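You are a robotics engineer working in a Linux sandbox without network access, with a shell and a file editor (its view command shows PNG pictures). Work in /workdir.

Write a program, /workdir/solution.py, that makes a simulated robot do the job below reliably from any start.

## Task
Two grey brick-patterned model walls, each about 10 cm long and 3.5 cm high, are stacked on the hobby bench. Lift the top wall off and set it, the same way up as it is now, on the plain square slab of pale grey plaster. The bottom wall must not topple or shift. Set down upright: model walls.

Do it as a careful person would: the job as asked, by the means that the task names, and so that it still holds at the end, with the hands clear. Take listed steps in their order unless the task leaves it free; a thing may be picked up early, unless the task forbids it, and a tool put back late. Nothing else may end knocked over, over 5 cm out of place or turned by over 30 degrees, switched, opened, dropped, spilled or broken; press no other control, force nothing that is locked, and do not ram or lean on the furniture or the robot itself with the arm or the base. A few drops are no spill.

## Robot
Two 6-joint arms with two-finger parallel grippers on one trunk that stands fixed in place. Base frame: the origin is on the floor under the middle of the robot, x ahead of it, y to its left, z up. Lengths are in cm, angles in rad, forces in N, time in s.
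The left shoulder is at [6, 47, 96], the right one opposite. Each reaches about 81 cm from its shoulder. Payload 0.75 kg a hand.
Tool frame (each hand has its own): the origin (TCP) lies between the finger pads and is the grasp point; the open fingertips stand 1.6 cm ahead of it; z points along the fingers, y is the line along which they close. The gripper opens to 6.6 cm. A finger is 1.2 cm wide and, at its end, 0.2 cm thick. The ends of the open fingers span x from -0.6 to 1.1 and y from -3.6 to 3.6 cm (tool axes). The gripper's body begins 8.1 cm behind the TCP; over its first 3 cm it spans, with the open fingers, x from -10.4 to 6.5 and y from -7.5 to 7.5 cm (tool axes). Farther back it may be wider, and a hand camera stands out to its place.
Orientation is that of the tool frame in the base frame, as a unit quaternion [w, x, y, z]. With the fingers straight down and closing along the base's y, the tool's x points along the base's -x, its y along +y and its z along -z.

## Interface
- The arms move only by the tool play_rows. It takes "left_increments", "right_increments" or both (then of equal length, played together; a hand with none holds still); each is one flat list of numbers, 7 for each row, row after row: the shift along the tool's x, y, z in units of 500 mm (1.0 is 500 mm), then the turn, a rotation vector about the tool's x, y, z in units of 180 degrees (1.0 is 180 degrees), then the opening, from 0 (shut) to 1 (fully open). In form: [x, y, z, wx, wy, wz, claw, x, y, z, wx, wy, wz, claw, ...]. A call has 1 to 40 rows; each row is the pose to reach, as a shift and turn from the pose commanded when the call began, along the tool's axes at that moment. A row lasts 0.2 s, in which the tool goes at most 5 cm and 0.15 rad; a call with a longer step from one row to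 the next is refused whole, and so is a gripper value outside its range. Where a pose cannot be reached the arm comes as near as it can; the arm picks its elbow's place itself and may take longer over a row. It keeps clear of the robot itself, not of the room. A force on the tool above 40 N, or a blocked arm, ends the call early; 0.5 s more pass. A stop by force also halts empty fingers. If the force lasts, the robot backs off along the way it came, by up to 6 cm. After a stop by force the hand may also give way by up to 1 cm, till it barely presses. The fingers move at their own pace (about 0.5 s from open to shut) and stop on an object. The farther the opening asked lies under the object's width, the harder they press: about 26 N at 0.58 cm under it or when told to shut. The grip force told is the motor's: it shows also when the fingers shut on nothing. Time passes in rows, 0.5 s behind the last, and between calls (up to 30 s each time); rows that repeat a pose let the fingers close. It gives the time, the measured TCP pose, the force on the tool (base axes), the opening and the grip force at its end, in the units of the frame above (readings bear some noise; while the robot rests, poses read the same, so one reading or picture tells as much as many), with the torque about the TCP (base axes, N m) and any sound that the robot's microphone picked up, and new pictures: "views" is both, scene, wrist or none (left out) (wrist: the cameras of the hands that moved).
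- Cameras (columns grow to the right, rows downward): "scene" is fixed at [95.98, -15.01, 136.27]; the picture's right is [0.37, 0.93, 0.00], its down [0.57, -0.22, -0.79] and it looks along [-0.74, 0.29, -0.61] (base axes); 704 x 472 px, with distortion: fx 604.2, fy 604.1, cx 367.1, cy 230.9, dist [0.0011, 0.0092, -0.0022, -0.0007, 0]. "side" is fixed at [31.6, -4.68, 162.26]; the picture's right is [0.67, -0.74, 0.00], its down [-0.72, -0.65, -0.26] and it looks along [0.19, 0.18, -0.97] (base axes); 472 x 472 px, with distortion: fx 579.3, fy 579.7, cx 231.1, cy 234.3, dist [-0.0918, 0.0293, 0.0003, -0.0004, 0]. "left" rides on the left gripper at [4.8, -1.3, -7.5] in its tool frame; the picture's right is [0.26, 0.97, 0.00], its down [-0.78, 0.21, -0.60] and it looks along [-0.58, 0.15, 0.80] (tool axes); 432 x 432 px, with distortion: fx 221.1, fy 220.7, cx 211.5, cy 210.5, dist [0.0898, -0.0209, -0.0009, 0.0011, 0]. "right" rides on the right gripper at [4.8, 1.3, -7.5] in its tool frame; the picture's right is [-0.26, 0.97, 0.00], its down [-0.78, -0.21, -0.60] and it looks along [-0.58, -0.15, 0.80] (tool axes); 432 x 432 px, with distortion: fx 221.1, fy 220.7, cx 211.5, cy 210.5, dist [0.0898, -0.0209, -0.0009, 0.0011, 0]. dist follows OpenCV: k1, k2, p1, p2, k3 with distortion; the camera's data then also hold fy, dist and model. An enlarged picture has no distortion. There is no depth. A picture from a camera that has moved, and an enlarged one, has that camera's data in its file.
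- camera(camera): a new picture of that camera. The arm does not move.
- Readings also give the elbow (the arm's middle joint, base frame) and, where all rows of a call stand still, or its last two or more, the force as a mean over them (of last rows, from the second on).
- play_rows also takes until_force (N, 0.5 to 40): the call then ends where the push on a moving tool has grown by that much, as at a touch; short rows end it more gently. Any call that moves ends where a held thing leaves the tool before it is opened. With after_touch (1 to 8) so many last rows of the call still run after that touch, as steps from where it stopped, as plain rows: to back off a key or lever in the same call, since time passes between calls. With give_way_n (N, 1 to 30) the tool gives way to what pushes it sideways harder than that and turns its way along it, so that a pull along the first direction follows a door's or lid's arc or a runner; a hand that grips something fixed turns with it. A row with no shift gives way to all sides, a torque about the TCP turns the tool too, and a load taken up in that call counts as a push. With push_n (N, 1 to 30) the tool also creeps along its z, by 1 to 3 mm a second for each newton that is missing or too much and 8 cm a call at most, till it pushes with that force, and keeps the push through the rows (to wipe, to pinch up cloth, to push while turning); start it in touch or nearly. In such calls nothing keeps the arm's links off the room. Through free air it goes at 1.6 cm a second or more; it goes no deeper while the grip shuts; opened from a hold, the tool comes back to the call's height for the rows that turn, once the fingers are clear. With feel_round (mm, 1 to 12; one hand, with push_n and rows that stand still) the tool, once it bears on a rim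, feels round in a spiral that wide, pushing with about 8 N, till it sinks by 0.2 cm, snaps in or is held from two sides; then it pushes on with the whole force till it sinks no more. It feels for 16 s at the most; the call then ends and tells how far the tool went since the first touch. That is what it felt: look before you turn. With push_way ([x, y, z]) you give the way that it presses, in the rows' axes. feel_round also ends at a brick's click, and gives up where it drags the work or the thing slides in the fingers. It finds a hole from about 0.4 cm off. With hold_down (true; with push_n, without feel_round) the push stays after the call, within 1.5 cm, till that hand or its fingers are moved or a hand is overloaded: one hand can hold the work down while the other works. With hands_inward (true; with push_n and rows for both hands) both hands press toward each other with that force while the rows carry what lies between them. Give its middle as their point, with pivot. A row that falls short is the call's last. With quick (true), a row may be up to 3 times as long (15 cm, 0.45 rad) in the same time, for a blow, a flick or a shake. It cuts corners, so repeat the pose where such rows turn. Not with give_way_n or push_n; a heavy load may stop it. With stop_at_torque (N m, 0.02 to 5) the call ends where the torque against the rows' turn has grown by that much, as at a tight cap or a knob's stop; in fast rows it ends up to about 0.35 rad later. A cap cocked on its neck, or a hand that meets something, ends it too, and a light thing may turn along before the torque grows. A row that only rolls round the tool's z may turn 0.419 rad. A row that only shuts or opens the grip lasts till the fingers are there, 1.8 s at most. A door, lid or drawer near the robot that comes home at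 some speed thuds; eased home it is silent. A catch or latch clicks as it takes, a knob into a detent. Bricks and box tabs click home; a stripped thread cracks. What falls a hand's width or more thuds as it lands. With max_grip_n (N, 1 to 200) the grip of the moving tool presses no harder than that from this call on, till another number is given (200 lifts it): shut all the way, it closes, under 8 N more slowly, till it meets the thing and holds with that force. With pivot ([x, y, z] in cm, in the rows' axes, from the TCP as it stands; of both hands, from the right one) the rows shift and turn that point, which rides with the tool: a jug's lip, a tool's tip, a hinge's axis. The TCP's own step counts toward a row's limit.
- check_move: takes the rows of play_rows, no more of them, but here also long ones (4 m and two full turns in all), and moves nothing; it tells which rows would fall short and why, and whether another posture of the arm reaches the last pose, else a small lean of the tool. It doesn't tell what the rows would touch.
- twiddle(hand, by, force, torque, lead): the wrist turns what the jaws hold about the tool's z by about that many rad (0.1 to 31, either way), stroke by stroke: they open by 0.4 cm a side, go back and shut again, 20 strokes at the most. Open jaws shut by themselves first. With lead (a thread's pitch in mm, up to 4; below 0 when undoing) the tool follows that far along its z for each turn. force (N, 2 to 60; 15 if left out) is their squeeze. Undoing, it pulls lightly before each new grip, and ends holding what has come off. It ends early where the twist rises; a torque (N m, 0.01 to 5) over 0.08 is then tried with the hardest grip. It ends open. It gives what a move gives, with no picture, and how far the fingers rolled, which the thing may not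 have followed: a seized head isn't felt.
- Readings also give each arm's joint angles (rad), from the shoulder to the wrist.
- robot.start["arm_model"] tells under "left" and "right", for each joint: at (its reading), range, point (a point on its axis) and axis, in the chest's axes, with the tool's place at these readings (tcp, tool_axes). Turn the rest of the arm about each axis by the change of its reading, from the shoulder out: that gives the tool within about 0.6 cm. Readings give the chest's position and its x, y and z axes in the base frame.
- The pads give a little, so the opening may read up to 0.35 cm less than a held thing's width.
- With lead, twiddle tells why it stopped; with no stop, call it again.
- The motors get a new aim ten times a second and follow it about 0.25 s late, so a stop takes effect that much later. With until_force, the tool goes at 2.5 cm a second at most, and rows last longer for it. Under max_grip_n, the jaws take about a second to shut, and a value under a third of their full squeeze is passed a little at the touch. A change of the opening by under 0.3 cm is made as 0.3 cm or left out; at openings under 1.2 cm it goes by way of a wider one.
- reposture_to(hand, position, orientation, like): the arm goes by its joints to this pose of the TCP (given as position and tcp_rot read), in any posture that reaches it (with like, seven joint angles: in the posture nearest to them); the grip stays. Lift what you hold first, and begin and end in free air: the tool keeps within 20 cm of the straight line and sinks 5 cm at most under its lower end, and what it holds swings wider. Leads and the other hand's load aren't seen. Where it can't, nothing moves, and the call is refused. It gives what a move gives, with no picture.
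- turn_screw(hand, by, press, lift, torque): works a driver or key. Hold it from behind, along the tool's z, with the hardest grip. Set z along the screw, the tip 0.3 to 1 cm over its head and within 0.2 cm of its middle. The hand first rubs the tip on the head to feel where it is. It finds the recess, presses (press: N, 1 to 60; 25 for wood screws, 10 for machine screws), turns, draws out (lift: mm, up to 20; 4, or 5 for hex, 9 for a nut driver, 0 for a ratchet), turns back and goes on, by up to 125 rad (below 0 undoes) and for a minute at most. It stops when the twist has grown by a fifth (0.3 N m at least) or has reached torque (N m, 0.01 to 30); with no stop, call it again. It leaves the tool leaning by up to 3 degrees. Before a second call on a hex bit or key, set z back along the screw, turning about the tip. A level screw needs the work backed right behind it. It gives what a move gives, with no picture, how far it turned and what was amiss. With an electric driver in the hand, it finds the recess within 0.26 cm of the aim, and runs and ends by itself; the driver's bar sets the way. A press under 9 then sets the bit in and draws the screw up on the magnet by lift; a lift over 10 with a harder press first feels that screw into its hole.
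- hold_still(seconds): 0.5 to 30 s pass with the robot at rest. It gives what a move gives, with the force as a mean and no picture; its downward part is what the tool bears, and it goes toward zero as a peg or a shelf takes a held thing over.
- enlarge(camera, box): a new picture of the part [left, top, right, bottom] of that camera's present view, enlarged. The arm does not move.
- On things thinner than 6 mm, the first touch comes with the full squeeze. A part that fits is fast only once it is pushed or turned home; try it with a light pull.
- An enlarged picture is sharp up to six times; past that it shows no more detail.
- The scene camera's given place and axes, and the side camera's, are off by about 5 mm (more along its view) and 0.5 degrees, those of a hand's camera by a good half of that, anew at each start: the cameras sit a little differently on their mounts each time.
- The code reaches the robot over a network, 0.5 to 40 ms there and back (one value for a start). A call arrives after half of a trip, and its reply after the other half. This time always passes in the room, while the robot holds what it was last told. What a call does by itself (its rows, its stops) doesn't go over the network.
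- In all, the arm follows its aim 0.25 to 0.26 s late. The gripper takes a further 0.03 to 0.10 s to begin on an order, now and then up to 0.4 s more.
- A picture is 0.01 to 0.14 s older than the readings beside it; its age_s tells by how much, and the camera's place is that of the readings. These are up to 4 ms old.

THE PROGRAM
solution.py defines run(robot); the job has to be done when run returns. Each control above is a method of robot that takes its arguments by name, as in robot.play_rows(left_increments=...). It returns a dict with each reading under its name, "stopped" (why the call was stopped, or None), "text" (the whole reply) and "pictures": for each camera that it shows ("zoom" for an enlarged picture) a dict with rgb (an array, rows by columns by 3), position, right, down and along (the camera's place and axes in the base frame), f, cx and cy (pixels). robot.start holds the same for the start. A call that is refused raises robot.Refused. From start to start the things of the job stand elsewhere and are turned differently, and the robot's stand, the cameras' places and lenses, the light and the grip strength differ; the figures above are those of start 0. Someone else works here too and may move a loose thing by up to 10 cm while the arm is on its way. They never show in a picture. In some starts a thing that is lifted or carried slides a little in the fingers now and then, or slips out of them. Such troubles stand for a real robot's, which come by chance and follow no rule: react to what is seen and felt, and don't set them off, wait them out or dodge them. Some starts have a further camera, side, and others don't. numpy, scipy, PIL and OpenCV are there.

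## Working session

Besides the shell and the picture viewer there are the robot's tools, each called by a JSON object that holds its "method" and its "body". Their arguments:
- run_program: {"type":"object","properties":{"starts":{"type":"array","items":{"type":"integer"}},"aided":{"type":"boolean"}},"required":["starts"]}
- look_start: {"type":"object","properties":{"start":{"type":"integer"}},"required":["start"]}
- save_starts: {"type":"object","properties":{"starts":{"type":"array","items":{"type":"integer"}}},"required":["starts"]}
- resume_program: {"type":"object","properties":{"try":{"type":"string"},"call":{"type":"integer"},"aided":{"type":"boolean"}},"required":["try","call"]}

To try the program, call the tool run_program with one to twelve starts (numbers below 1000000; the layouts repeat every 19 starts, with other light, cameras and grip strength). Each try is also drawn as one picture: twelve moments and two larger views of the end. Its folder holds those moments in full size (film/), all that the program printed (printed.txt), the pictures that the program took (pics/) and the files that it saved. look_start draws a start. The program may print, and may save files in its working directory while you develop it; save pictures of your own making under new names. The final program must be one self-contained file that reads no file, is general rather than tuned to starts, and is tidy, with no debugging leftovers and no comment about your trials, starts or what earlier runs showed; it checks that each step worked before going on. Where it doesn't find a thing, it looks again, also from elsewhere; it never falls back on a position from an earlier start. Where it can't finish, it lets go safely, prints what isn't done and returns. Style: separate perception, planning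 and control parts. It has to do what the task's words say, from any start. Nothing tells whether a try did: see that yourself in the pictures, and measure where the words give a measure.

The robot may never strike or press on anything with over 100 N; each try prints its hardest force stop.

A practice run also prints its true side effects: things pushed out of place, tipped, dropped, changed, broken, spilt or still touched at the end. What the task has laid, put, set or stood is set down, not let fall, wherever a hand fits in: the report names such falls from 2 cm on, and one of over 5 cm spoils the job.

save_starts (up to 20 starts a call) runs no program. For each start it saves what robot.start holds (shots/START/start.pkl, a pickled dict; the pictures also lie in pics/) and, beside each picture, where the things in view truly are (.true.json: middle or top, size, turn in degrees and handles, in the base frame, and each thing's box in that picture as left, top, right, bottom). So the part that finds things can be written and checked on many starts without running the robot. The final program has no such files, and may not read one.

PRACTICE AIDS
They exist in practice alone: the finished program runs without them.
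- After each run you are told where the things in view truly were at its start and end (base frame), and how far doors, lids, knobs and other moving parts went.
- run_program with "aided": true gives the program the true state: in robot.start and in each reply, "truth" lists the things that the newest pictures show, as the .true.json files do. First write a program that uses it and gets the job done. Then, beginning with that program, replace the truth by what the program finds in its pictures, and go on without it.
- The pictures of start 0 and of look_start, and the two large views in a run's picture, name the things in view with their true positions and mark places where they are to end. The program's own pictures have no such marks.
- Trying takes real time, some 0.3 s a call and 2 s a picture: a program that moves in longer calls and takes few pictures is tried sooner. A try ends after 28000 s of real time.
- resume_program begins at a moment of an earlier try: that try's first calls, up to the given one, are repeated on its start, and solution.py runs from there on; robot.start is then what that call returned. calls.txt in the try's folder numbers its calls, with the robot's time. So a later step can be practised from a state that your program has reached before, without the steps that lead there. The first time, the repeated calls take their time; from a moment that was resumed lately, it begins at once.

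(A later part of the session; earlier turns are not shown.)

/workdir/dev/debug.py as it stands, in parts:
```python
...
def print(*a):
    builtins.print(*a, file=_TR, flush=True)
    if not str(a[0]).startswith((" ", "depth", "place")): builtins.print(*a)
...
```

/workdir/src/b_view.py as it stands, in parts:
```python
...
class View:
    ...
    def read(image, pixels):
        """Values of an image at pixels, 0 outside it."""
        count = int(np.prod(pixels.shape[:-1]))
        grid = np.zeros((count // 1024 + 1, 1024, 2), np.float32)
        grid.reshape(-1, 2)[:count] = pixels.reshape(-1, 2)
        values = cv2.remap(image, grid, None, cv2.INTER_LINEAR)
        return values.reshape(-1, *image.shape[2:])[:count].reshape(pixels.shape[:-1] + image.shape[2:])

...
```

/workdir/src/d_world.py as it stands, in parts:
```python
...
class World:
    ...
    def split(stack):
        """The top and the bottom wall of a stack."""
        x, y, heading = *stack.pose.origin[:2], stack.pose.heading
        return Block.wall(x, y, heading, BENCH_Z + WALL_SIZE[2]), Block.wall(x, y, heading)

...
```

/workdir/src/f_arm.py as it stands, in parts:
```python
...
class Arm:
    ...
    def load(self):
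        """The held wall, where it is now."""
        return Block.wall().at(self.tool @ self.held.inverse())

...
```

```bash
cd /workdir && cat dev/debug.py && cat dev/lib.py dev/sheet.py && ls runs/013_start70 runs/013_start70/pics | head -120 && cat runs/013_start70/trace.txt
```

```text
# ---- development only
import pickle, time as _t
np.set_printoptions(suppress=True, precision=2, linewidth=170)
_LOG = []
import builtins
_TR = open("trace.txt", "w")
def print(*a):
    builtins.print(*a, file=_TR, flush=True)
    if not str(a[0]).startswith((" ", "depth", "place")): builtins.print(*a)
def _draw(view, blocks):
    im = view.rgb[..., ::-1].astype(np.uint8).copy(); im[view.open == 0, 0] //= 2
    for b, c in zip(blocks, [(255, 0, 255), (0, 255, 0), (0, 0, 255)]):
        p, _, _, rim = b.outline(view.eye, 0.3); j = b.joints(view.eye, 0.4)[0]
        for q in view.project(np.vstack([p[rim>0], j])): cv2.circle(im, tuple(np.round(q).astype(int).tolist()), 0 if c[0] else 1, c, -1)
    return im
_measure = measure
_N = [0]
def measure(view, block, others, spread, *a, **k):
    m, ag = _measure(view, block, others, spread, *a, **k)[:2]
    b = block.moved(m); _N[0] += 1
    print(f"   measure#{_N[0]} {'slab' if not block.bricks else 'wall' if block.size[2] < 5 else 'stack'} shift", b.pose.origin - block.pose.origin, "turn", np.degrees(turn_of(m.axes)), "agreed %.2f" % ag)
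    im = _draw(view, [block, b]); cv2.putText(im, f"{_N[0]} {ag:.2f}", (5, 425), 0, .7, (255, 255, 255), 2); cv2.imwrite(f"m{_N[0]:02d}.jpg", im)
    _LOG.append(dict(kind="measure", truth=_T[0], n=_N[0], rgb=view.rgb.astype(np.uint8), open=view.open, camera=(view.camera.origin, view.camera.axes), focal=view.focal, centre=view.centre, dist=view.dist,
                     blocks=[(x.pose.origin, x.pose.axes, x.size, x.rounding, x.bricks) for x in [block, *others]], spread=spread, agreed=ag, motion=(m.origin, m.axes)))
    return m, ag
_follow = Arm.drive
def _f(self, path, learn=True):
    q0 = self.joints; goal = np.array(path[-1])
    try: _follow(self, path, learn)
    finally:
        a, b = self.chain.tool(goal), self.chain.tool(self.joints)
        print(f"  t={self.reading['time']} {self.side} rows {len(path)} at", self.tool.origin, "err", b.origin - a.origin, "dq", np.round((self.joints - goal) * 1000).astype(int), "way", self.way.astype(int), "mid", np.round(self.middle * 1000).astype(int), "slack %.1f" % self.chain.slack(a), "F", self.reading[self.side + '_wrist_force'], "w", self.width, self.reading["stopped"] or "")
        if self.reading["stopped"]: print("STOP", self.reading["stopped"][:150], "slack %.1f" % self.chain.slack(b), "w", self.width)
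        _LOG.append(dict(kind="follow", side=self.side, q0=q0, goal=goal, q=self.joints, way=self.way, learn=learn, aim=None if self.command is None else self.chain.joints(self.command), text=self.reading["text"]))
Arm.drive = _f
_grip = Arm.grip
def _g(self, o):
    _grip(self, o); print(f"  t={self.reading['time']} grip {o}: width {self.width} force {self.reading[self.side + '_finger_force']} at", self.tool.origin)
Arm.grip = _g
_tc = Arm.take_command
def _t2(self):
    a = self.tool.origin; _tc(self); print(f"  t={self.reading['time']} sync {self.side} moved", self.tool.origin - a, self.reading["stopped"])
Arm.take_command = _t2
Grasp.__repr__ = lambda g: f"{g.arm.side} far {g.far_end} tilt {np.degrees(g.tilt):.0f} off {g.offset} skew {np.degrees(g.skew):.0f}"
_pg, _pp = Job.plan_grasp, Job.plan_place
def _pg2(self, at_hand=None):
    g = _pg(self, at_hand); print("  grasp", g); _S.append(g); return g
def _pp2(self):
    p = _pp(self); print("  place", p.cost, p.on_slab, p.pose(self.world).origin, np.degrees(p.pose(self.world).heading)); return p
_S = []
_lg = Job.let_go
def _lg2(self):
    print("leg:", _S[-1], "| slid", "%.1f cm %.0f deg" % (lambda d: (d[0], np.degrees(d[1])))(hold(_S[-1].tilt, _S[-1].offset).apart(self.arm.held))); _lg(self)
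Job.plan_grasp, Job.plan_place, Job.let_go = _pg2, _pp2, _lg2
_search = search
def search(view, block, *a):
    r = _search(view, block, *a); print("   search", block.size, "%.2f" % r[0], r[1] and r[1].pose.origin); return r
_nm = Observer.notice_moves
def _nm2(self):
    r = _nm(self)
    if r: print("moved", r)
    return r
Observer.notice_moves = _nm2
_ev = evidence
def evidence(*a):
    r = _ev(*a); print("     evidence %.2f" % r); return r
_run = run
_T = [None]
def run(robot):
    cam = robot.camera
    def camera(**k):
        r = cam(**k); t = r.get("truth")
        if t is not None:
            t = t["things"] if isinstance(t, dict) else t
            _T[0] = [x for x in t if "wall" in x["name"] or "plaster" in x["name"]]
            print("   truth", [(x["centre"], x["yaw"], x.get("tilt")) for x in _T[0]])
        return r
    robot.camera = camera
    try: _run(robot)
    finally: pickle.dump(_LOG, open("log.pkl", "wb"))
import pickle,glob,json,time,sys
exec(''.join(open(f).read() for f in sorted(glob.glob('/workdir/src/*.py'))))
def truth(i):
    th={}
    for f in glob.glob(f'/workdir/shots/{i}/pics/*.true.json'):
        for t in json.load(open(f))['things']: th[t['name']]=t
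    w,b=th['model wall'],th['plaster model base']
    return Block.wall(*w['centre'][:2],np.radians(w['yaw']),storeys=2),Block.slab(*b['centre'][:2],np.radians(b['yaw']))
def nominal(side):
    s=1 if side=='right' else -1
    A=np.column_stack([[-s*0.256,0.967,0],[-0.776,-s*0.205,-0.597],[-0.577,-s*0.153,0.802]]);u,_,v=np.linalg.svd(A)
    return Pose(np.array([4.8,s*1.3,-7.5]),u@v)
def draw(view,blocks,k=1.0,box=None):
    im=view.rgb[...,::-1].astype(np.uint8).copy(); im[view.open==0,0]//=2
    im=cv2.resize(im,None,fx=k,fy=k,interpolation=cv2.INTER_CUBIC)
    for b,c in zip(blocks,[(0,255,0),(255,0,255),(0,0,255),(255,255,0)]):
        p,_,_,rim=b.outline(view.eye,0.3);j=b.joints(view.eye,0.4)[0]
        for q in (view.project(np.vstack([p[rim>0],j]))+.5)*k-.5: cv2.circle(im,tuple(np.round(q).astype(int).tolist()),1,c,-1)
    return im
def load_measure(o):
    cam=Pose(*o['camera']);v=View(dict(rgb=o['rgb'],right=cam.axes[:,0],down=cam.axes[:,1],along=cam.axes[:,2],position=cam.origin,f=o['focal'][0],fy=o['focal'][1],cx=o['centre'][0],cy=o['centre'][1],dist=o['dist']))
    v.rgb=o['rgb'].astype(np.float32);v.bright=v.rgb.mean(2);v.chroma=v.rgb[...,0]-v.rgb[...,2];v.open=o['open'].copy()
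    B=[Block(Pose(a,b),c,d,e) for a,b,c,d,e in o['blocks']]
    return v,B[0],B[1:],o['spread']
def sheet(ims,n=4,k=1.0):
    ims=list(ims)
    while len(ims)%n: ims.append(ims[0]*0)
    im=np.vstack([np.hstack(ims[j:j+n]) for j in range(0,len(ims),n)]);cv2.imwrite('/workdir/v.png',cv2.resize(im,None,fx=k,fy=k,interpolation=cv2.INTER_AREA))
np.set_printoptions(suppress=True,precision=2,linewidth=170)
import sys,glob,cv2,numpy as np
fs=sorted(glob.glob(sys.argv[1]+'/m*.jpg'))
if len(sys.argv)>2: fs=[f for f in fs if int(f.split('/m')[-1][:-4]) in set(map(int,sys.argv[2].split(',')))]
ims=[cv2.resize(cv2.imread(f),(432,432)) for f in fs];n=4 if len(ims)<13 else 6
while len(ims)%n: ims.append(ims[0]*0)
im=np.vstack([np.hstack(ims[k:k+n]) for k in range(0,len(ims),n)])
cv2.imwrite('v.png',im if n==4 else cv2.resize(im,None,fx=.75,fy=.75,interpolation=cv2.INTER_AREA))
runs/013_start70:
calls.txt
film
film.png
log.pkl
m01.jpg
m02.jpg
m03.jpg
m04.jpg
m05.jpg
m06.jpg
m07.jpg
m08.jpg
m09.jpg
m10.jpg
m11.jpg
m12.jpg
m13.jpg
m14.jpg
m15.jpg
m16.jpg
m17.jpg
m18.jpg
m19.jpg
m20.jpg
m21.jpg
m22.jpg
m23.jpg
m24.jpg
m25.jpg
m26.jpg
m27.jpg
m28.jpg
m29.jpg
m30.jpg
m31.jpg
m32.jpg
m33.jpg
m34.jpg
m35.jpg
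m36.jpg
m37.jpg
m38.jpg
m39.jpg
m40.jpg
m41.jpg
m42.jpg
m43.jpg
m44.jpg
m45.jpg
m46.jpg
m47.jpg
m48.jpg
m49.jpg
m50.jpg
m51.jpg
m52.jpg
m53.jpg
m54.jpg
m55.jpg
m56.jpg
m57.jpg
m58.jpg
m59.jpg
m60.jpg
m61.jpg
m62.jpg
pics
printed.txt
solution.py
trace.txt

runs/013_start70/pics:
000_left.json
000_left.png
000_right.json
000_right.png
000_scene.json
000_scene.png
000_side.json
000_side.png
001_scene.json
001_scene.png
002_side.json
002_side.png
009_scene.json
009_scene.png
010_side.json
010_side.png
011_right.json
011_right.png
013_right.json
013_right.png
017_right.json
017_right.png
024_right.json
024_right.png
025_scene.json
025_scene.png
026_side.json
026_side.png
035_scene.json
035_scene.png
036_side.json
036_side.png
037_right.json
037_right.png
039_right.json
039_right.png
044_scene.json
044_scene.png
045_side.json
045_side.png
046_right.json
046_right.png
048_right.json
048_right.png
052_right.json
052_right.png
058_right.json
   search [10.   2.2  7.2] 0.93 [59.49  6.74 83.6 ]
   search [9.  9.  1.8] 0.97 [ 62.12 -19.09  80.9 ]
   search [10.   2.2  7.2] 1.00 [58.19  4.98 83.6 ]
   search [9.  9.  1.8] 0.92 [ 60.83 -20.23  80.9 ]
  grasp right far True tilt 60 off 0.7 skew -12
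  t=2.6 sync left moved [0. 0. 0.] None
  t=7.5 left rows 20 at [ 32.92  41.97 105.99] err [-0.09 -0.02  0.  ] dq [ 0 -7  6  2 -6 -3] way [-1 -1  1 -1  1 -1] mid [  0 -10  -5  -2  -1   2] slack 19.9 F [14.0, -4.4, 4.1] w 6.59 
  t=8.2 sync right moved [ 0.03  0.03 -0.05] None
  t=14.0 right rows 24 at [55.83 -6.63 92.97] err [-0.07 -0.12 -1.03] dq [ 0 12  8 -1 -5  0] way [-1  1 -1  1 -1 -1] mid [  0 -24  -6   1  -1   0] slack 8.0 F [-14.7, -6.8, 3.7] w 6.59 
   search [10.   2.2  7.2] 0.00 None
   search [10.   2.2  7.2] 1.00 [58.19  4.98 83.6 ]
   search [9.  9.  1.8] 0.20 [ 62.45 -19.89  80.9 ]
   search [9.  9.  1.8] 0.00 None
   measure#1 stack shift [-0.4   0.1   0.06] turn [-0.19  0.81  1.33] agreed 0.78
     evidence 0.90
   measure#2 stack shift [-0.   -0.2   0.05] turn [-0.19  0.77  1.36] agreed 0.79
     evidence 0.91
   measure#3 stack shift [-0.18 -0.05  0.33] turn [0.14 0.55 4.74] agreed 0.30
     evidence 0.52
   measure#4 stack shift [-0.05  3.87  0.12] turn [-0.08  0.62 23.65] agreed 0.80
     evidence 0.91
   measure#5 stack shift [ 0.42 -2.15 -3.38] turn [-3.76  0.81 20.4 ] agreed 0.57
     evidence 0.70
  grasp right far True tilt 60 off 0.7 skew -15
  t=18.9 right rows 7 at [57.26  0.18 89.16] err [ 0.08 -0.19 -0.34] dq [-3  4  1 -2  1 -5] way [ 1  1 -1 -1 -1  1] mid [  2 -27  -7   2  -2   4] slack 4.2 F [-22.3, -17.0, 3.8] w 6.59 
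   measure#6 stack shift [ 0.11 -0.1  -0.09] turn [-0.09  0.27 -0.11] agreed 0.76
     evidence 0.84
   measure#7 stack shift [-0.19 -0.4  -0.09] turn [-0.08  0.28 -0.1 ] agreed 0.76
     evidence 0.84
   measure#8 stack shift [-0.44  0.51  1.61] turn [  1.21   0.59 -21.85] agreed 0.46
     evidence 0.54
   measure#9 stack shift [-0.2   3.79 -0.08] turn [ -0.09   0.22 -11.37] agreed 0.76
     evidence 0.84
   measure#10 stack shift [-0.65  0.52 -0.73] turn [-0.02  0.15 11.53] agreed 0.50
     evidence 0.65
  grasp right far True tilt 60 off 0.7 skew -15
  t=23.0 right rows 6 at [57.94  3.18 85.62] err [-0.12 -0.01 -0.38] dq [  2   4   0 -12   1   8] way [ 1  1 -1 -1  1  1] mid [  1 -29  -7  11  -3  -2] slack 2.0 F [-26.6, -17.9, 5.5] w 6.59 
  t=24.2 right rows 1 at [57.94  3.3  85.9 ] err [-0.11  0.11 -0.1 ] dq [ 2  5 -7 -5  5 11] way [ 1 -1 -1  1  1 -1] mid [  1 -33  -1  14  -6 -10] slack 2.0 F [-5.8, -2.7, -5.4] w 6.59 
   measure#11 stack shift [-0.04 -0.05 -0.16] turn [0.1  0.29 0.12] agreed 0.86
     evidence 0.88
  t=25.7 right rows 1 at [58.04  3.19 86.22] err [0.01 0.06 0.22] dq [  0  -2   0  11   1 -10] way [-1 -1  1  1  1 -1] mid [  1 -31  -2   6  -6  -2] slack 2.0 F [25.1, 17.3, -7.1] w 6.59 
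  t=26.9 right rows 1 at [58.05  3.06 85.95] err [ 0.02 -0.08 -0.05] dq [ 0 -2  3 -3 -1  2] way [-1 -1  1 -1  1  1] mid [  1 -31  -4   9  -5  -4] slack 2.0 F [27.1, 17.4, -8.4] w 6.59 
  t=28.2 grip 4.247197551196598: width 4.3 force 0.1 at [58.07  3.07 86.09]
  t=29.5 grip 0.0: width 2.09 force 33.5 at [58.01  3.04 86.05]
  t=31.4 right rows 5 at [57.96  3.   88.22] err [-0.05 -0.04 -0.14] dq [ 0 -1  6  2 -1 -5] way [-1 -1 -1 -1  1  1] mid [  1 -30  -9   7  -4   0] slack 1.9 F [3.8, 3.8, -9.5] w 2.09 
   measure#12 wall shift [0.09 0.01 0.19] turn [0.11 0.18 1.8 ] agreed 0.90
   search [9.  9.  1.8] 0.62 [ 62.47 -19.92  80.9 ]
   search [9.  9.  1.8] 0.00 None
  place 0.27709946913433736 True [ 62.12 -19.09  83.6 ] 59.99999999999999
  t=35.8 right rows 28 at [59.64 -7.02 88.51] err [-1.6  13.7   1.95] dq [ 226  124 -320 -225  -16  320] way [-1 -1 -1 -1  1  1] mid [  1 -30  -9   7  -4   0] slack 12.6 F [-4.0, -2.3, -0.5] w 0.0 stopped in row 14 (right hand): the held thing left the tool; the commanded pose is now the measured one
STOP stopped in row 14 (right hand): the held thing left the tool; the commanded pose is now the measured one slack 7.3 w 0.0
Setback: stopped in row 14 (right hand): the held thing left the tool; the commanded pose is now the measured one.
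  t=36.5 sync right moved [-0.01 -0.02 -0.03] None
  t=38.1 grip 6.6: width 6.59 force 0.1 at [59.71 -7.04 88.53]
  t=40.1 right rows 5 at [58.76 -9.03 94.1 ] err [-0.03  0.19  0.1 ] dq [ 3  1 -3  4 -1 -3] way [-1 -1  1 -1  1  1] mid [ -1 -31  -6   5  -3   2] slack 8.5 F [23.5, 9.7, -5.2] w 6.59 
  grasp right far False tilt 45 off 0.0 skew 0
  t=41.3 right rows 1 at [58.76 -9.35 95.07] err [0.15 0.04 0.07] dq [ 1  1 -4  0 -6  6] way [-1 -1  1 -1  1  1] mid [ -2 -32  -4   5   2  -3] slack 8.6 F [21.1, 10.4, -4.8] w 6.59 
  t=43.4 right rows 6 at [ 56.36 -15.51  96.94] err [-0.02 -0.1   0.04] dq [ -2  -3   6   7  -2 -10] way [-1 -1  1 -1  1  1] mid [  0 -29  -8   0   3   5] slack 9.0 F [17.5, 7.6, -3.7] w 6.59 
   search [9.  9.  1.8] 0.73 [ 62.45 -19.88  80.9 ]
   search [9.  9.  1.8] 0.00 None
   measure#13 wall shift [-2.81 -2.43 -4.89] turn [-5.95  4.57 -3.37] agreed 0.76
     evidence 0.75
   measure#14 wall shift [ 0.36 -0.23  0.01] turn [0.49 0.18 0.49] agreed 0.56
     evidence 0.69
   measure#15 wall shift [0.39 0.08 0.38] turn [ 0.28 -0.03 -1.86] agreed 0.67
     evidence 0.70
   measure#16 wall shift [ 0.    0.42 -0.24] turn [-0.62 -0.58  2.14] agreed 0.38
     evidence 0.54
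   measure#17 wall shift [-0.94  2.07  1.49] turn [ 0.66 -0.95  7.17] agreed 0.48
     evidence 0.58
  grasp right far False tilt 42 off 0.0 skew 0
  t=48.3 right rows 9 at [56.76 -9.92 92.42] err [ 0.03 -0.13 -0.02] dq [-3  2 -5  0  9 -3] way [ 1  1 -1 -1  1  1] mid [  2 -31  -5   0  -4   7] slack 6.6 F [-21.5, -11.7, 0.2] w 6.59 
   measure#18 wall shift [ 1.3   2.93 -2.35] turn [-3.34  0.73 -8.28] agreed 0.57
     evidence 0.77
   measure#19 wall shift [-0.4  -0.51  0.56] turn [-2.52  2.39  2.53] agreed 0.42
     evidence 0.60
   measure#20 wall shift [-0.32  0.18 -0.62] turn [ 1.69 -0.45  5.48] agreed 0.82
     evidence 0.82
   measure#21 wall shift [ 0.98  1.76 -0.87] turn [-3.08  0.95  2.6 ] agreed 0.52
     evidence 0.64
   measure#22 wall shift [ 0.27 -0.35 -1.36] turn [-1.41 -0.32 -8.62] agreed 0.35
     evidence 0.53
Setback: the wall has been moved.
  t=51.3 grip 6.6: width 6.59 force 0.0 at [56.8  -9.9  93.58]
  grasp right far False tilt 60 off 0.7 skew -12
  t=53.6 right rows 2 at [ 56.63 -10.22  94.88] err [-0.02  0.08 -0.11] dq [  3   3  -5 -11   2  16] way [-1 -1  1 -1  1  1] mid [  0 -33  -1   8  -5  -4] slack 6.6 F [21.0, 12.2, -4.5] w 6.59 
  t=55.9 right rows 7 at [54.26 -6.8  96.66] err [ 0.15 -0.1   0.01] dq [-1 -2  4  5 -9 -8] way [ 1 -1  1  1 -1 -1] mid [  1 -32  -4   4   1   1] slack 9.1 F [21.3, 11.3, -4.9] w 6.59 
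   search [9.  9.  1.8] 0.58 [ 62.42 -19.81  80.9 ]
   search [9.  9.  1.8] 0.00 None
   measure#23 wall shift [ 0.71  0.17 -0.17] turn [ 3.35 -2.81 -0.52] agreed 0.91
     evidence 0.96
  grasp right far False tilt 54 off 0.7 skew -12
  t=59.1 right rows 8 at [56.37 -0.4  92.37] err [-0.03 -0.13  0.12] dq [-2 -4  3 -3  6 -2] way [ 1  1 -1 -1  1  1] mid [  2 -29  -6   6  -3   3] slack 4.2 F [-23.4, -14.9, 3.7] w 6.59 
   measure#24 wall shift [ 0.01  0.14 -0.37] turn [ 0.16 -0.45  0.52] agreed 0.84
     evidence 0.90
   measure#25 wall shift [ 0.41  0.54 -0.37] turn [ 0.16 -0.47  0.53] agreed 0.86
     evidence 0.91
   measure#26 wall shift [-0.65 -0.15  0.01] turn [ 0.18 -0.22  0.61] agreed 0.45
     evidence 0.70
   measure#27 wall shift [ 0.38  4.66 -0.34] turn [  0.08  -0.69 -10.91] agreed 0.84
     evidence 0.89
   measure#28 wall shift [-0.27 -3.63 -0.38] turn [ 0.27 -0.23  0.56] agreed 0.84
     evidence 0.90
  grasp right far False tilt 57 off 0.7 skew -12
  t=62.4 right rows 2 at [56.39 -0.04 92.34] err [-0.02  0.18  0.14] dq [ 4 -1 -1  1 -7  7] way [-1  1  1  1 -1 -1] mid [  0 -28  -6   5   2  -2] slack 4.4 F [5.5, 4.2, 5.3] w 6.59 
  t=64.5 right rows 6 at [57.35  2.55 88.85] err [ 0.09 -0.13  0.15] dq [-2 -5  5 -2 -1 -7] way [ 1  1 -1 -1  1  1] mid [  1 -24  -9   7   3   3] slack 2.0 F [-25.4, -18.6, 8.3] w 6.59 
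   measure#29 wall shift [-0.12 -0.44  0.1 ] turn [ 0.72  0.25 -0.01] agreed 0.64
     evidence 0.71
  t=66.0 right rows 1 at [57.14  2.34 88.7 ] err [-0.05  0.13  0.01] dq [ 2  3 -6 -4  0  8] way [-1 -1  1  1 -1 -1] mid [ -1 -26  -5  10   2  -3] slack 2.3 F [25.9, 19.9, -8.7] w 6.59 
  t=67.3 grip 4.037758040957279: width 4.0 force 0.1 at [57.17  2.34 88.81]
  t=68.6 grip 0.0: width 2.1 force 33.2 at [57.19  2.23 88.72]
  t=70.6 right rows 5 at [57.13  2.23 90.6 ] err [-0.1  -0.02 -0.43] dq [ 0  6 -1  1  3  0] way [-1 -1  1 -1  1  1] mid [ -1 -31  -5   9   0  -3] slack 2.4 F [24.4, 19.3, -9.4] w 2.1 
   measure#30 wall shift [ 0.07 -0.05 -0.12] turn [-0.64  0.17  2.12] agreed 0.87
   search [9.  9.  1.8] 0.73 [ 62.47 -19.93  80.9 ]
   search [9.  9.  1.8] 0.00 None
  place 1.5377468957527165 True [ 62.12 -19.09  83.6 ] 56.00000000000001
  t=77.5 right rows 27 at [ 61.33 -19.64  89.22] err [0.35 0.93 2.39] dq [ 11 -32 -12  -8   6   6] way [-1 -1  1  1  1 -1] mid [ -9 -12   4  15  -4  -8] slack 12.1 F [15.8, 10.7, -1.9] w 2.09 
   measure#31 wall shift [0.02 0.07 0.06] turn [ 0.59  0.1  -0.37] agreed 0.69
   search [9.  9.  1.8] 0.00 None
   search [9.  9.  1.8] 0.00 None
   measure#32 slab shift [ 0.09 -0.08 -0.2 ] turn [-0.05  0.03 -0.44] agreed 0.16
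     evidence 0.17
   measure#33 slab shift [ 0.27 -0.73 -0.11] turn [ 0.18  0.04 -5.15] agreed 0.39
     evidence 0.56
   measure#34 slab shift [1.35 0.05 1.92] turn [  0.68  -1.12 -12.21] agreed 0.39
     evidence 0.56
   measure#35 slab shift [-0.09  0.01 -0.15] turn [-0.12  0.13  0.13] agreed 0.14
     evidence 0.00
Setback: the slab is not where it was.
  t=81.1 right rows 3 at [ 60.94 -20.48  89.59] err [-0.13 -0.38 -1.16] dq [-4 16  4 -2 -5  5] way [-1 -1  1 -1  1  1] mid [ -6 -24   2  16  -1 -12] slack 12.4 F [18.0, 8.1, -11.2] w 2.09 
   measure#36 wall shift [-0.04 -0.03  0.02] turn [ 0.15 -0.33 -0.15] agreed 0.76
   search [9.  9.  1.8] 0.01 [ 64.57 -29.42  80.9 ]
   search [9.  9.  1.8] 0.00 None
  place 1.3418573781764445 True [ 62.12 -19.09  83.6 ] 56.00000000000001
  t=83.7 right rows 5 at [ 61.48 -20.41  89.15] err [0.54 0.2  2.39] dq [ -1 -37   3  23   5 -31] way [-1  1 -1 -1 -1 -1] mid [-6 -5  0 -1 -4  7] slack 11.9 F [-18.1, -3.7, 18.3] w 2.09 
   measure#37 wall shift [-0.01 -0.01 -0.01] turn [ 0.04  0.19 -0.08] agreed 0.66
   search [9.  9.  1.8] 0.00 None
   search [9.  9.  1.8] 0.00 None
   measure#38 slab shift [-0.03 -0.2  -0.3 ] turn [-0.28  0.11 -0.09] agreed 0.06
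     evidence 0.08
   measure#39 slab shift [ 0.02 -0.51 -0.2 ] turn [ 0.19  0.15 -3.73] agreed 0.41
     evidence 0.57
   measure#40 slab shift [ 0.05 -0.04 -0.  ] turn [-0.02 -0.02 -0.22] agreed 0.00
     evidence 0.00
Setback: the slab is not where it was.
  t=86.9 right rows 3 at [ 60.97 -21.01  89.2 ] err [-0.28 -0.18 -1.49] dq [  0  22   0 -14  -6  11] way [-1 -1  1 -1  1  1] mid [ -6 -22   0   9   0  -1] slack 12.5 F [18.6, 9.0, -10.3] w 2.09 
   measure#41 wall shift [0.03 0.06 0.09] turn [ 0.94 -0.56  0.27] agreed 0.76
   search [9.  9.  1.8] 0.00 None
   search [9.  9.  1.8] 0.00 None
  place 1.302688001138006 True [ 62.12 -19.09  83.6 ] 56.00000000000001
  t=89.5 right rows 5 at [ 61.64 -20.81  89.07] err [ 0.71 -0.19  2.35] dq [ -7 -37   1  16   4 -23] way [ 1  1 -1 -1 -1  1] mid [ 0 -3 -1 -3 -3 16] slack 11.9 F [-17.6, -6.3, 18.1] w 2.09 
   measure#42 wall shift [-0.   -0.   -0.01] turn [-0.05  0.22 -0.05] agreed 0.72
   search [9.  9.  1.8] 0.00 None
   search [9.  9.  1.8] 0.00 None
   measure#43 slab shift [-0.07  0.1   0.06] turn [0.07 0.06 0.06] agreed 0.00
     evidence 0.06
   measure#44 slab shift [ 0.14 -0.58 -0.2 ] turn [ 0.18  0.28 -4.3 ] agreed 0.40
     evidence 0.56
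   measure#45 slab shift [0.06 0.25 0.16] turn [  1.19   0.3  -11.23] agreed 0.36
     evidence 0.46
   measure#46 slab shift [-0.02  0.03 -0.01] turn [0.01 0.02 0.01] agreed 0.00
     evidence 0.00
Setback: the slab is not where it was.
  t=93.0 right rows 3 at [ 61.02 -21.25  89.21] err [-0.44  0.03 -1.39] dq [  3  20   3 -12  -1  22] way [-1 -1  1 -1  1  1] mid [ -2 -18  -3   6  -2  -1] slack 12.5 F [19.0, 7.2, -9.6] w 2.09 
   measure#47 wall shift [-0.01 -0.02 -0.03] turn [-0.19 -0.08 -0.05] agreed 0.73
   search [9.  9.  1.8] 0.00 None
   search [9.  9.  1.8] 0.00 None
  place 1.3163849312420561 True [ 62.12 -19.09  83.6 ] 56.00000000000001
  t=95.6 right rows 5 at [ 61.76 -20.44  89.04] err [0.83 0.15 2.3 ] dq [ -2 -29 -11  10   1 -17] way [ 1  1 -1  1 -1 -1] mid [-1  1  5 -1 -3 11] slack 11.9 F [-17.0, -5.7, 18.9] w 2.09 
   measure#48 wall shift [-0.02 -0.04 -0.09] turn [-1.07  0.53 -0.35] agreed 0.75
   search [9.  9.  1.8] 0.01 [ 64.76 -30.32  80.9 ]
   search [9.  9.  1.8] 0.00 None
   measure#49 slab shift [-0.07 -0.1  -0.31] turn [-0.21  0.09  0.06] agreed 0.05
     evidence 0.07
   measure#50 slab shift [ 0.38 -0.81  0.27] turn [ 0.14  0.04 -7.26] agreed 0.36
     evidence 0.51
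   measure#51 slab shift [-0.04 -0.71 -0.34] turn [-0.79  0.2   4.21] agreed 0.36
     evidence 0.50
   measure#52 slab shift [-0.09  0.1  -0.06] turn [0.   0.08 0.14] agreed 0.24
     evidence 0.00
Setback: the slab is not where it was.
  t=98.9 right rows 2 at [ 61.16 -20.88  89.25] err [-0.39  0.03 -1.32] dq [  3  19   2 -11  -2  15] way [-1 -1  1 -1  1  1] mid [ -3 -13   4   7  -2   0] slack 12.3 F [16.9, 7.5, -7.6] w 2.09 
   measure#53 wall shift [0.03 0.03 0.05] turn [ 0.46 -0.32  0.16] agreed 0.85
   search [9.  9.  1.8] 0.01 [ 64.76 -30.35  80.9 ]
   search [9.  9.  1.8] 0.00 None
  place 1.3374337996528092 True [ 62.12 -19.09  83.6 ] 56.00000000000001
  t=101.4 right rows 5 at [ 61.52 -20.42  88.98] err [0.56 0.19 2.22] dq [ -1 -32  -2  13   6 -21] way [ 1  1 -1  1  1 -1] mid [-2  6  6 -3 -6 15] slack 11.9 F [-19.0, -4.6, 21.9] w 2.09 
   measure#54 wall shift [-0.02 -0.03 -0.06] turn [-0.42  0.36 -0.25] agreed 0.78
   search [9.  9.  1.8] 0.01 [ 64.78 -30.38  80.9 ]
   search [9.  9.  1.8] 0.00 None
   measure#55 slab shift [ 0.19 -0.08  0.16] turn [ 0.08 -0.15 -0.2 ] agreed 0.04
     evidence 0.07
   measure#56 slab shift [-0.04  0.04 -0.11] turn [-0.4  -0.07  0.43] agreed 0.48
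     evidence 0.56
   measure#57 slab shift [0. 0. 0.] turn [ 0. -0.  0.] agreed 0.00
     evidence 0.00
Setback: the slab is not where it was.
  t=104.6 right rows 3 at [ 60.91 -20.99  89.14] err [-0.4  -0.12 -1.38] dq [  1  18   5 -10  -4  12] way [-1 -1  1 -1  1  1] mid [-3 -8  2  5 -3  7] slack 12.4 F [17.0, 7.9, -8.7] w 2.09 
   measure#58 wall shift [0.02 0.02 0.03] turn [ 0.24 -0.22  0.11] agreed 0.83
   search [9.  9.  1.8] 0.01 [ 64.77 -30.45  80.9 ]
   search [9.  9.  1.8] 0.00 None
  place 1.3472466006792994 True [ 62.12 -19.09  83.6 ] 56.00000000000001
  t=107.0 right rows 4 at [ 61.75 -20.49  89.07] err [0.78 0.1  2.28] dq [ -3 -30 -11   1   2  -3] way [ 1  1 -1  1 -1 -1] mid [-1 11 10  4 -5  9] slack 11.9 F [-16.5, -5.7, 20.6] w 2.09 
   measure#59 wall shift [-0.03 -0.04 -0.01] turn [-0.06  0.14 -0.18] agreed 0.80
   search [9.  9.  1.8] 0.01 [ 64.79 -30.47  80.9 ]
   search [9.  9.  1.8] 0.00 None
   measure#60 slab shift [ 0.11 -0.04  0.03] turn [ 0.12 -0.03 -0.2 ] agreed 0.01
     evidence 0.05
   measure#61 slab shift [ 0.18 -0.36  0.22] turn [-0.43 -0.41  0.62] agreed 0.60
     evidence 0.62
   measure#62 slab shift [-0.04  0.05 -0.02] turn [ 0.03  0.05 -0.1 ] agreed 0.00
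     evidence 0.00
Setback: the slab is not where it was.
Not done: the top wall does not stand on the slab, since there were too many setbacks.
```

View /workdir/runs/013_start70/film.png

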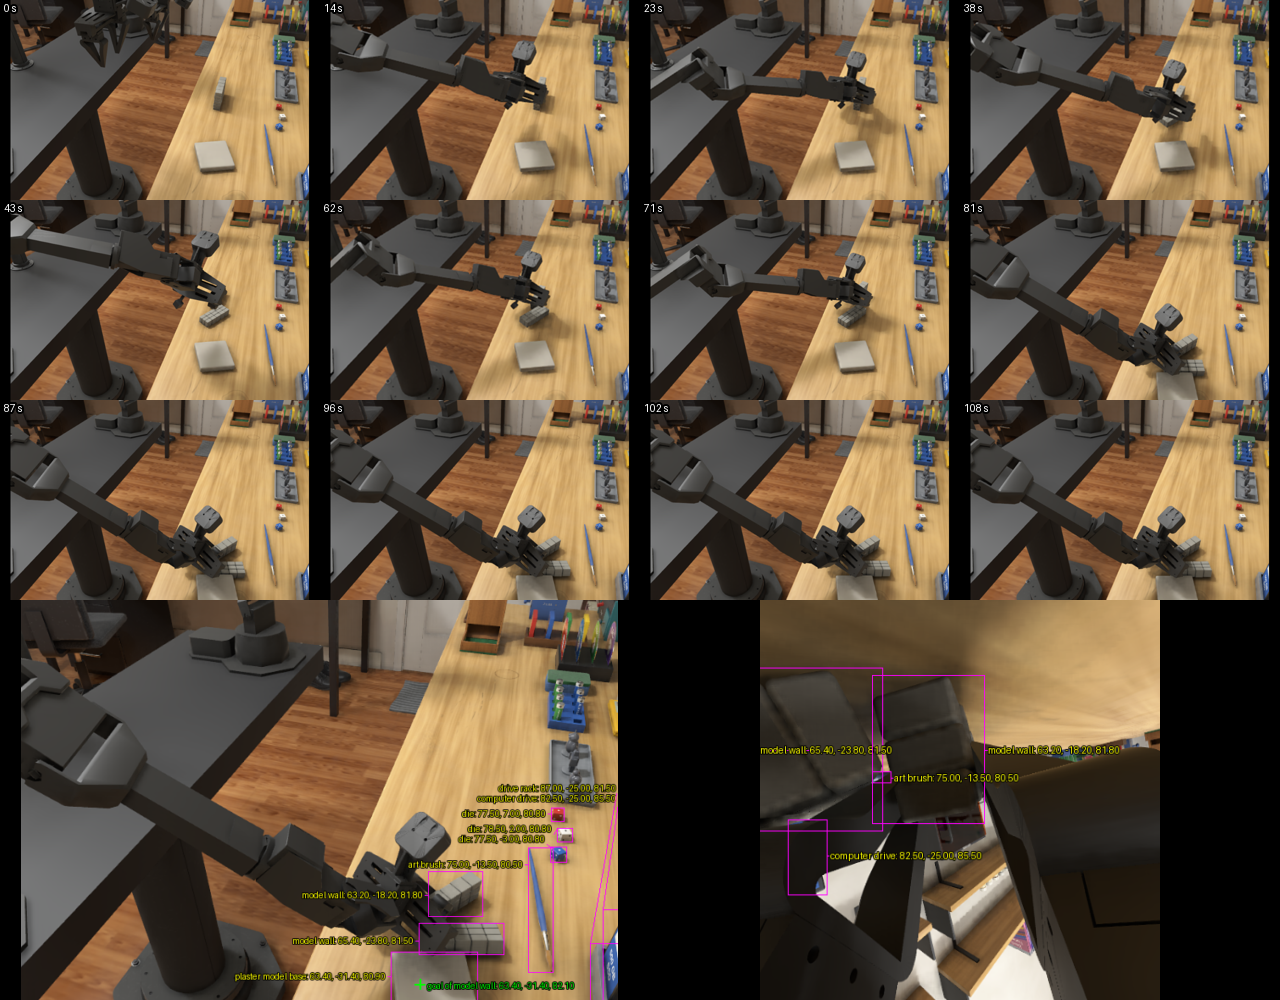

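```bash
cd /workdir && cat runs/013_start70/calls.txt | head -45; cat runs/013_start70/printed.txt | tail -30; python3 - <<'E'
import cv2,numpy as np
ims=[cv2.imread(f'runs/013_start70/pics/{n}.png') for n in ('035_scene','036_side','037_right')]
ims=[cv2.resize(i,None,fx=640/i.shape[0],fy=640/i.shape[0]) for i in ims]
cv2.imwrite('v.png',np.hstack(ims))
E
grep -n -B12 -A12 "left the tool" runs/013_start54/trace.txt | cut -c1-220 | head -60
```

```text
1 0.1 s camera
2 0.4 s camera
3 2.6 s reposture_to
4 7.5 s play_rows
5 8.2 s reposture_to
6 14.0 s play_rows
7 14.0 s camera
8 14.0 s camera
9 14.5 s camera
10 18.9 s play_rows
11 18.9 s camera
12 23.0 s play_rows
13 24.2 s play_rows
14 24.2 s camera
15 25.7 s play_rows
16 26.9 s play_rows
17 28.2 s play_rows
18 29.5 s play_rows
19 31.4 s play_rows
20 31.5 s camera
21 31.8 s camera
22 31.8 s camera
23 35.8 s play_rows
24 36.5 s reposture_to
25 38.1 s play_rows
26 40.1 s play_rows
27 41.3 s play_rows
28 43.4 s play_rows
29 43.4 s camera
30 43.4 s camera
31 43.6 s camera
32 48.3 s play_rows
33 48.3 s camera
34 51.3 s play_rows
35 53.6 s play_rows
36 55.9 s play_rows
37 56.0 s camera
38 56.0 s camera
39 56.2 s camera
40 59.1 s play_rows
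41 59.1 s camera
42 62.4 s play_rows
43 64.5 s play_rows
44 64.5 s camera
45 66.0 s play_rows
STOP stopped in row 14 (right hand): the held thing left the tool; the commanded pose is now the measured one slack 7.3 w 0.0
Setback: stopped in row 14 (right hand): the held thing left the tool; the commanded pose is now the measured one.
Setback: the wall has been moved.
Setback: the slab is not where it was.
Setback: the slab is not where it was.
Setback: the slab is not where it was.
Setback: the slab is not where it was.
Setback: the slab is not where it was.
Setback: the slab is not where it was.
Not done: the top wall does not stand on the slab, since there were too many setbacks.
45-  t=31.9 grip 0.0: width 2.09 force 31.1 at [63.23 10.55 85.99]
46-  t=33.8 left rows 5 at [63.15 10.47 88.03] err [-0.08 -0.08 -0.26] dq [ 2  3  1 -1 -2  3] way [ 1 -1 -1 -1  1  1] mid [  0 -28  -7   5   0   0] slack 2.6 F [-0.3, 0.6, -8.3] w 2.09 
47-   measure#12 wall shift [-0.09  0.02 -2.07] turn [ 0.19 -0.13  0.27] agreed 0.72
48-   search [9.  9.  1.8] 1.00 [ 65.42 -19.41  80.9 ]
49-   search [9.  9.  1.8] 0.97 [ 64.98 -19.56  80.9 ]
50-  place 15.994316554653013 False [54.  -1.2 81.8] -82.50000000000001
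51-  t=39.0 left rows 17 at [53.77 -0.31 86.77] err [-0.07  0.04 -0.2 ] dq [ 1 -2  9  1 -8 -1] way [ 1 -1  1  1 -1  1] mid [ -1 -27 -14   4   6   1] slack 4.7 F [15.7, -9.8, -8.0] w 2.05 
52-   measure#13 wall shift [-0.12  0.07 -0.53] turn [ 1.6   1.1  -1.05] agreed 0.77
53-   search [9.  9.  1.8] 1.00 [ 65.42 -19.41  80.9 ]
54-   search [9.  9.  1.8] 0.97 [ 64.98 -19.56  80.9 ]
55-  t=40.7 left rows 1 at [53.92 -0.43 86.5 ] err [ 0.03 -0.11  0.03] dq [ 1  3 -8 -4  2  3] way [ 1 -1  1  1 -1 -1] mid [ -1 -29  -8   8   5  -1] slack 5.4 F [23.7, -16.1, -7.6] w 2.05 
56-   measure#14 wall shift [-0.02  0.   -0.13] turn [ 0.27  0.26 -0.23] agreed 0.75
57:  t=41.9 left rows 1 at [53.95 -0.41 86.65] err [ 0.06 -0.09  0.55] dq [  1  -2 -20 -29  17  30] way [ 1 -1  1  1 -1 -1] mid [ -1 -29  -8   8   5  -1] slack 5.5 F [-9.9, 7.1, -0.1] w 0.0 stopped in row 1 (left hand): 
58:STOP stopped in row 1 (left hand): the held thing left the tool; the commanded pose is now the measured one slack 5.3 w 0.0
59:Setback: stopped in row 1 (left hand): the held thing left the tool; the commanded pose is now the measured one.
60-  t=42.7 sync left moved [-0.04 -0.01  0.  ] None
61-  t=44.2 grip 6.6: width 6.57 force 0.0 at [53.91 -0.42 86.69]
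62-  t=46.5 left rows 7 at [53.52  2.4  93.81] err [ 0.04 -0.04 -0.19] dq [-1  7 -6  3  5 -1] way [-1 -1  1 -1  1  1] mid [  0 -34  -4   5   1  -1] slack 6.3 F [19.6, -15.1, -4.9] w 6.57 
63-  grasp right far True tilt 42 off 0.0 skew -9
64-  t=48.8 left rows 2 at [53.39  2.93 95.03] err [-0.07  0.06  0.03] dq [ 0 -3  4  0  1 -1] way [-1 -1  1 -1  1  1] mid [  0 -32  -6   6   0   0] slack 6.3 F [19.6, -13.9, -4.4] w 6.57 
65-  t=55.0 left rows 26 at [ 32.72  41.93 106.84] err [-0.28 -0.06  0.81] dq [ -1 -27  -3   7   3  -5] way [-1 -1  1 -1  1  1] mid [  0 -14  -4   1  -2   3] slack 20.4 F [11.3, -2.2, 2.1] w 6.57 
66-  t=60.9 right rows 25 at [ 53.45 -12.19  90.62] err [-0.26 -0.11 -1.62] dq [ 2 22  9 -5 -5  3] way [ 1  1 -1  1 -1 -1] mid [ -1 -26  -9   6  -2   0] slack 8.2 F [-16.2, -9.3, 1.4] w 6.61 
67-   search [9.  9.  1.8] 0.00 None
68-   search [9.  9.  1.8] 0.00 None
69-   measure#15 wall shift [-0.74 -0.31 -3.27] turn [-5.05  0.    2.38] agreed 1.00
70-     evidence 1.05
71-  grasp right far True tilt 45 off 0.0 skew -15
```

View /workdir/v.png

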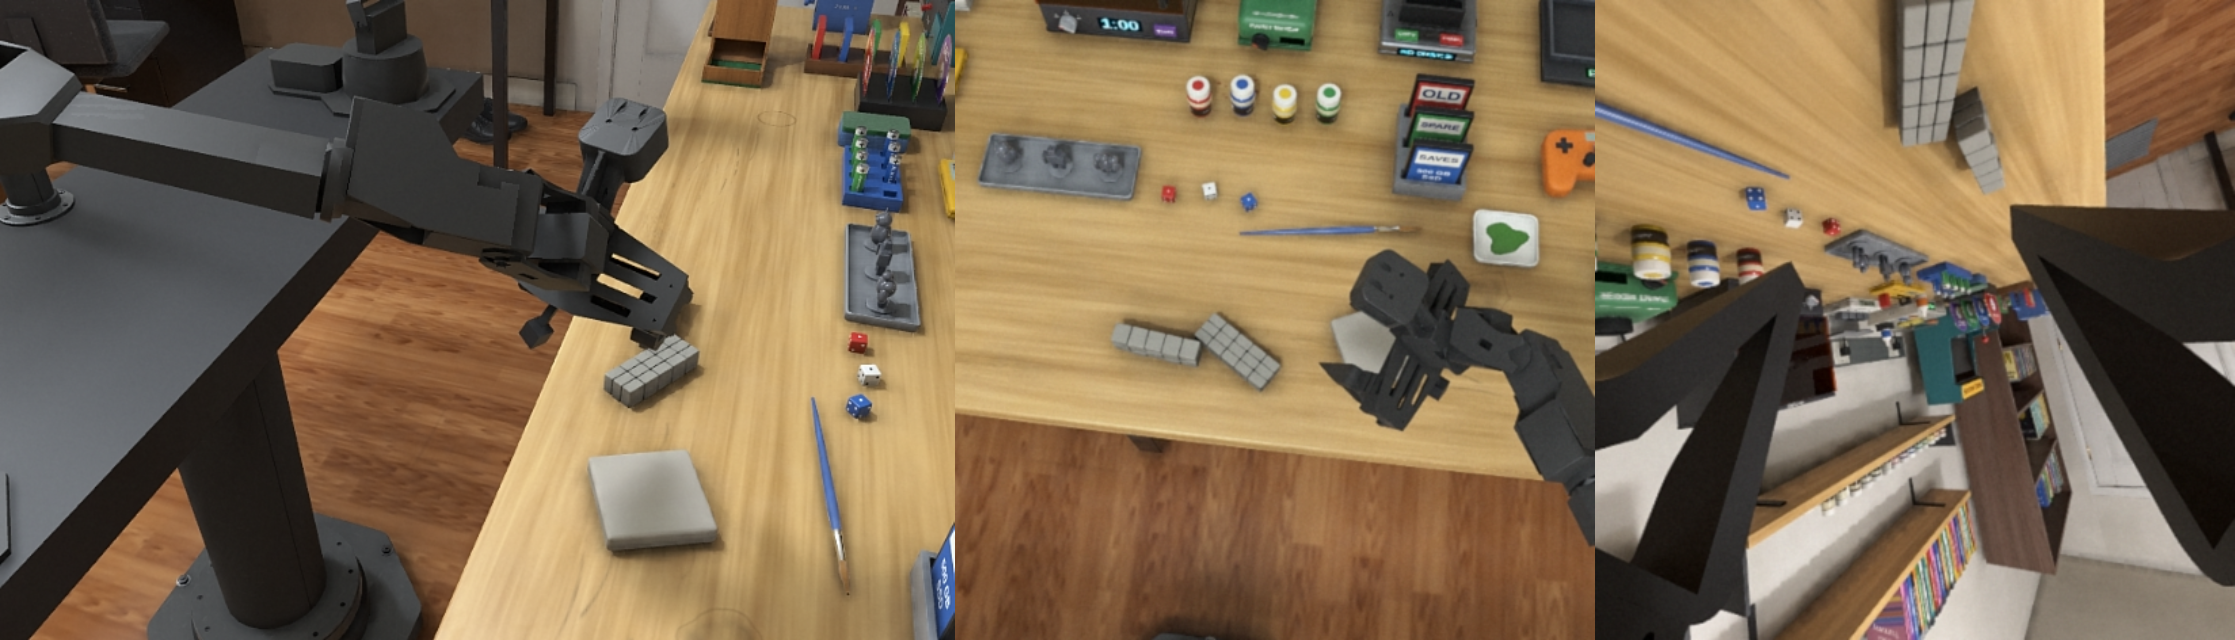

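```bash
cd /workdir && for d in runs/01[1-3]_*; do echo -n "$(basename $d): "; python3 - $d <<'E'
import sys,re
L=open(sys.argv[1]+'/trace.txt').read().split('\n')
held=False;out=[]
for l in L:
    if 'grip 0.0' in l: held=True;out.append('G')
    elif 'grip ' in l and held: held=False;out.append('|')
    elif held and 'measure' in l and ' wall ' in l:
        m=re.findall(r'\[([^\]]*)\]',l);s=list(map(float,m[0].split()));t=list(map(float,m[1].split()))
        out.append('%.1f/%.0f'%(s[2],(t[0]**2+t[1]**2)**.5))
    elif 'left the tool' in l and l.startswith('STOP'): out.append('OUT')
print(' '.join(out))
E
done
```

```text
011_start28: G 0.1/2
011_start36: G 0.1/0 -0.0/0 -0.0/0 | G -0.6/1 0.0/1 -0.0/1 |
011_start46: G 0.1/1 -0.1/1 0.0/0 | G 0.0/1 -0.0/0 -0.0/0 |
011_start5: G -1.9/6 -1.0/3 0.3/3 |
011_start54: 
011_start9: G 0.2/1 -0.1/2 -0.0/0 | G 0.3/1 -0.0/0 -0.0/0 |
012_start20: G -0.1/0 -0.0/0 -0.0/0 |
012_start21: G 0.1/0 -0.1/2 0.2/2 |
012_start22: G 0.2/2 -0.5/1 -0.1/2 |
012_start23: G 0.0/0 -2.1/9 -0.0/0 | G -0.0/0 -0.0/0 0.0/0 0.0/0 |
012_start26: G -0.2/1 0.1/1 -0.5/8 |
012_start28: G 0.1/0 0.0/0 -0.0/0 | G -0.0/1 -0.3/0 -0.1/1 |
012_start30: G 0.1/1 0.1/1 -0.1/1 |
012_start31: G -0.1/1 -0.6/7 0.0/0 |
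012_start32: G -0.1/0 -0.0/0 0.0/0 |
012_start33: G 0.1/1 -1.0/2 -0.0/0 -0.0/0 |
012_start34: G 0.3/5 -0.1/0 0.0/0 |
012_start54: 
013_start54: G -2.1/0 -0.5/2 -0.1/0 OUT | G 0.1/1 -0.0/0 0.0/0 -0.0/0 |
013_start61: G 0.1/0 0.0/0 0.0/0 | G 0.0/0 0.0/0 0.0/0 -0.0/0 |
013_start62: G 0.1/1 -0.1/2 -0.0/0 |
013_start63: G 0.0/0 -0.0/0 -0.0/0 | G -0.0/0 -0.4/2 0.0/0 -0.0/0 |
013_start64: G -0.1/2 0.2/2 0.1/1 | G -0.1/0 -0.0/0 0.0/0 |
013_start65: G 0.0/0 -0.0/0 0.0/0 | G 0.0/0 -0.0/0 0.0/0 |
013_start66: G -2.3/0 -0.0/0 -0.0/0 | G 0.1/0 -0.3/2 -0.0/0 |
013_start67: G -0.9/2 -0.7/2 -0.0/0 | G 0.2/1 -0.7/4 -0.0/0 |
013_start68: G -0.0/0 -0.3/0 -0.3/1 -0.0/0 |
013_start69: G -0.1/1 -0.1/1 -0.0/0 |
013_start70: G 0.2/0 OUT | G -0.1/1 0.1/1 0.0/0 -0.0/0 0.1/1 -0.0/0 -0.0/0 -0.1/1 0.1/1 -0.1/1 0.0/0 -0.0/0
013_start71: G 0.1/1 -1.4/3 -0.0/0 -0.0/0 |
```

```bash
cd /workdir && python3 - <<'E'
import cv2,numpy as np,glob,json
ims=[]
for i in (0,5,11,12):
  for cam in ('scene','side','left'):
    t=json.load(open(f'shots/{i}/pics/000_{cam}.true.json'))['things']
    w=[x for x in t if 'wall' in x['name']]
    if not w: continue
    b=np.array([x['box'] for x in w]);l,tp,r,bt=b[:,0].min(),b[:,1].min(),b[:,2].max(),b[:,3].max()
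    im=cv2.imread(f'shots/{i}/pics/000_{cam}.png');cx,cy=int((l+r)/2),int((tp+bt)/2)
    im=cv2.copyMakeBorder(im,60,60,60,60,0)[cy+10:cy+110,cx+10:cx+110]
    ims.append(cv2.resize(im,(400,400),interpolation=cv2.INTER_CUBIC))
while len(ims)%4: ims.append(ims[0]*0)
cv2.imwrite('v.png',np.vstack([np.hstack(ims[k:k+4]) for k in range(0,len(ims),4)]))
print(w)
E
```

```text
Traceback (most recent call last):
  File "<stdin>", line 8, in <module>
KeyError: 'box'
```

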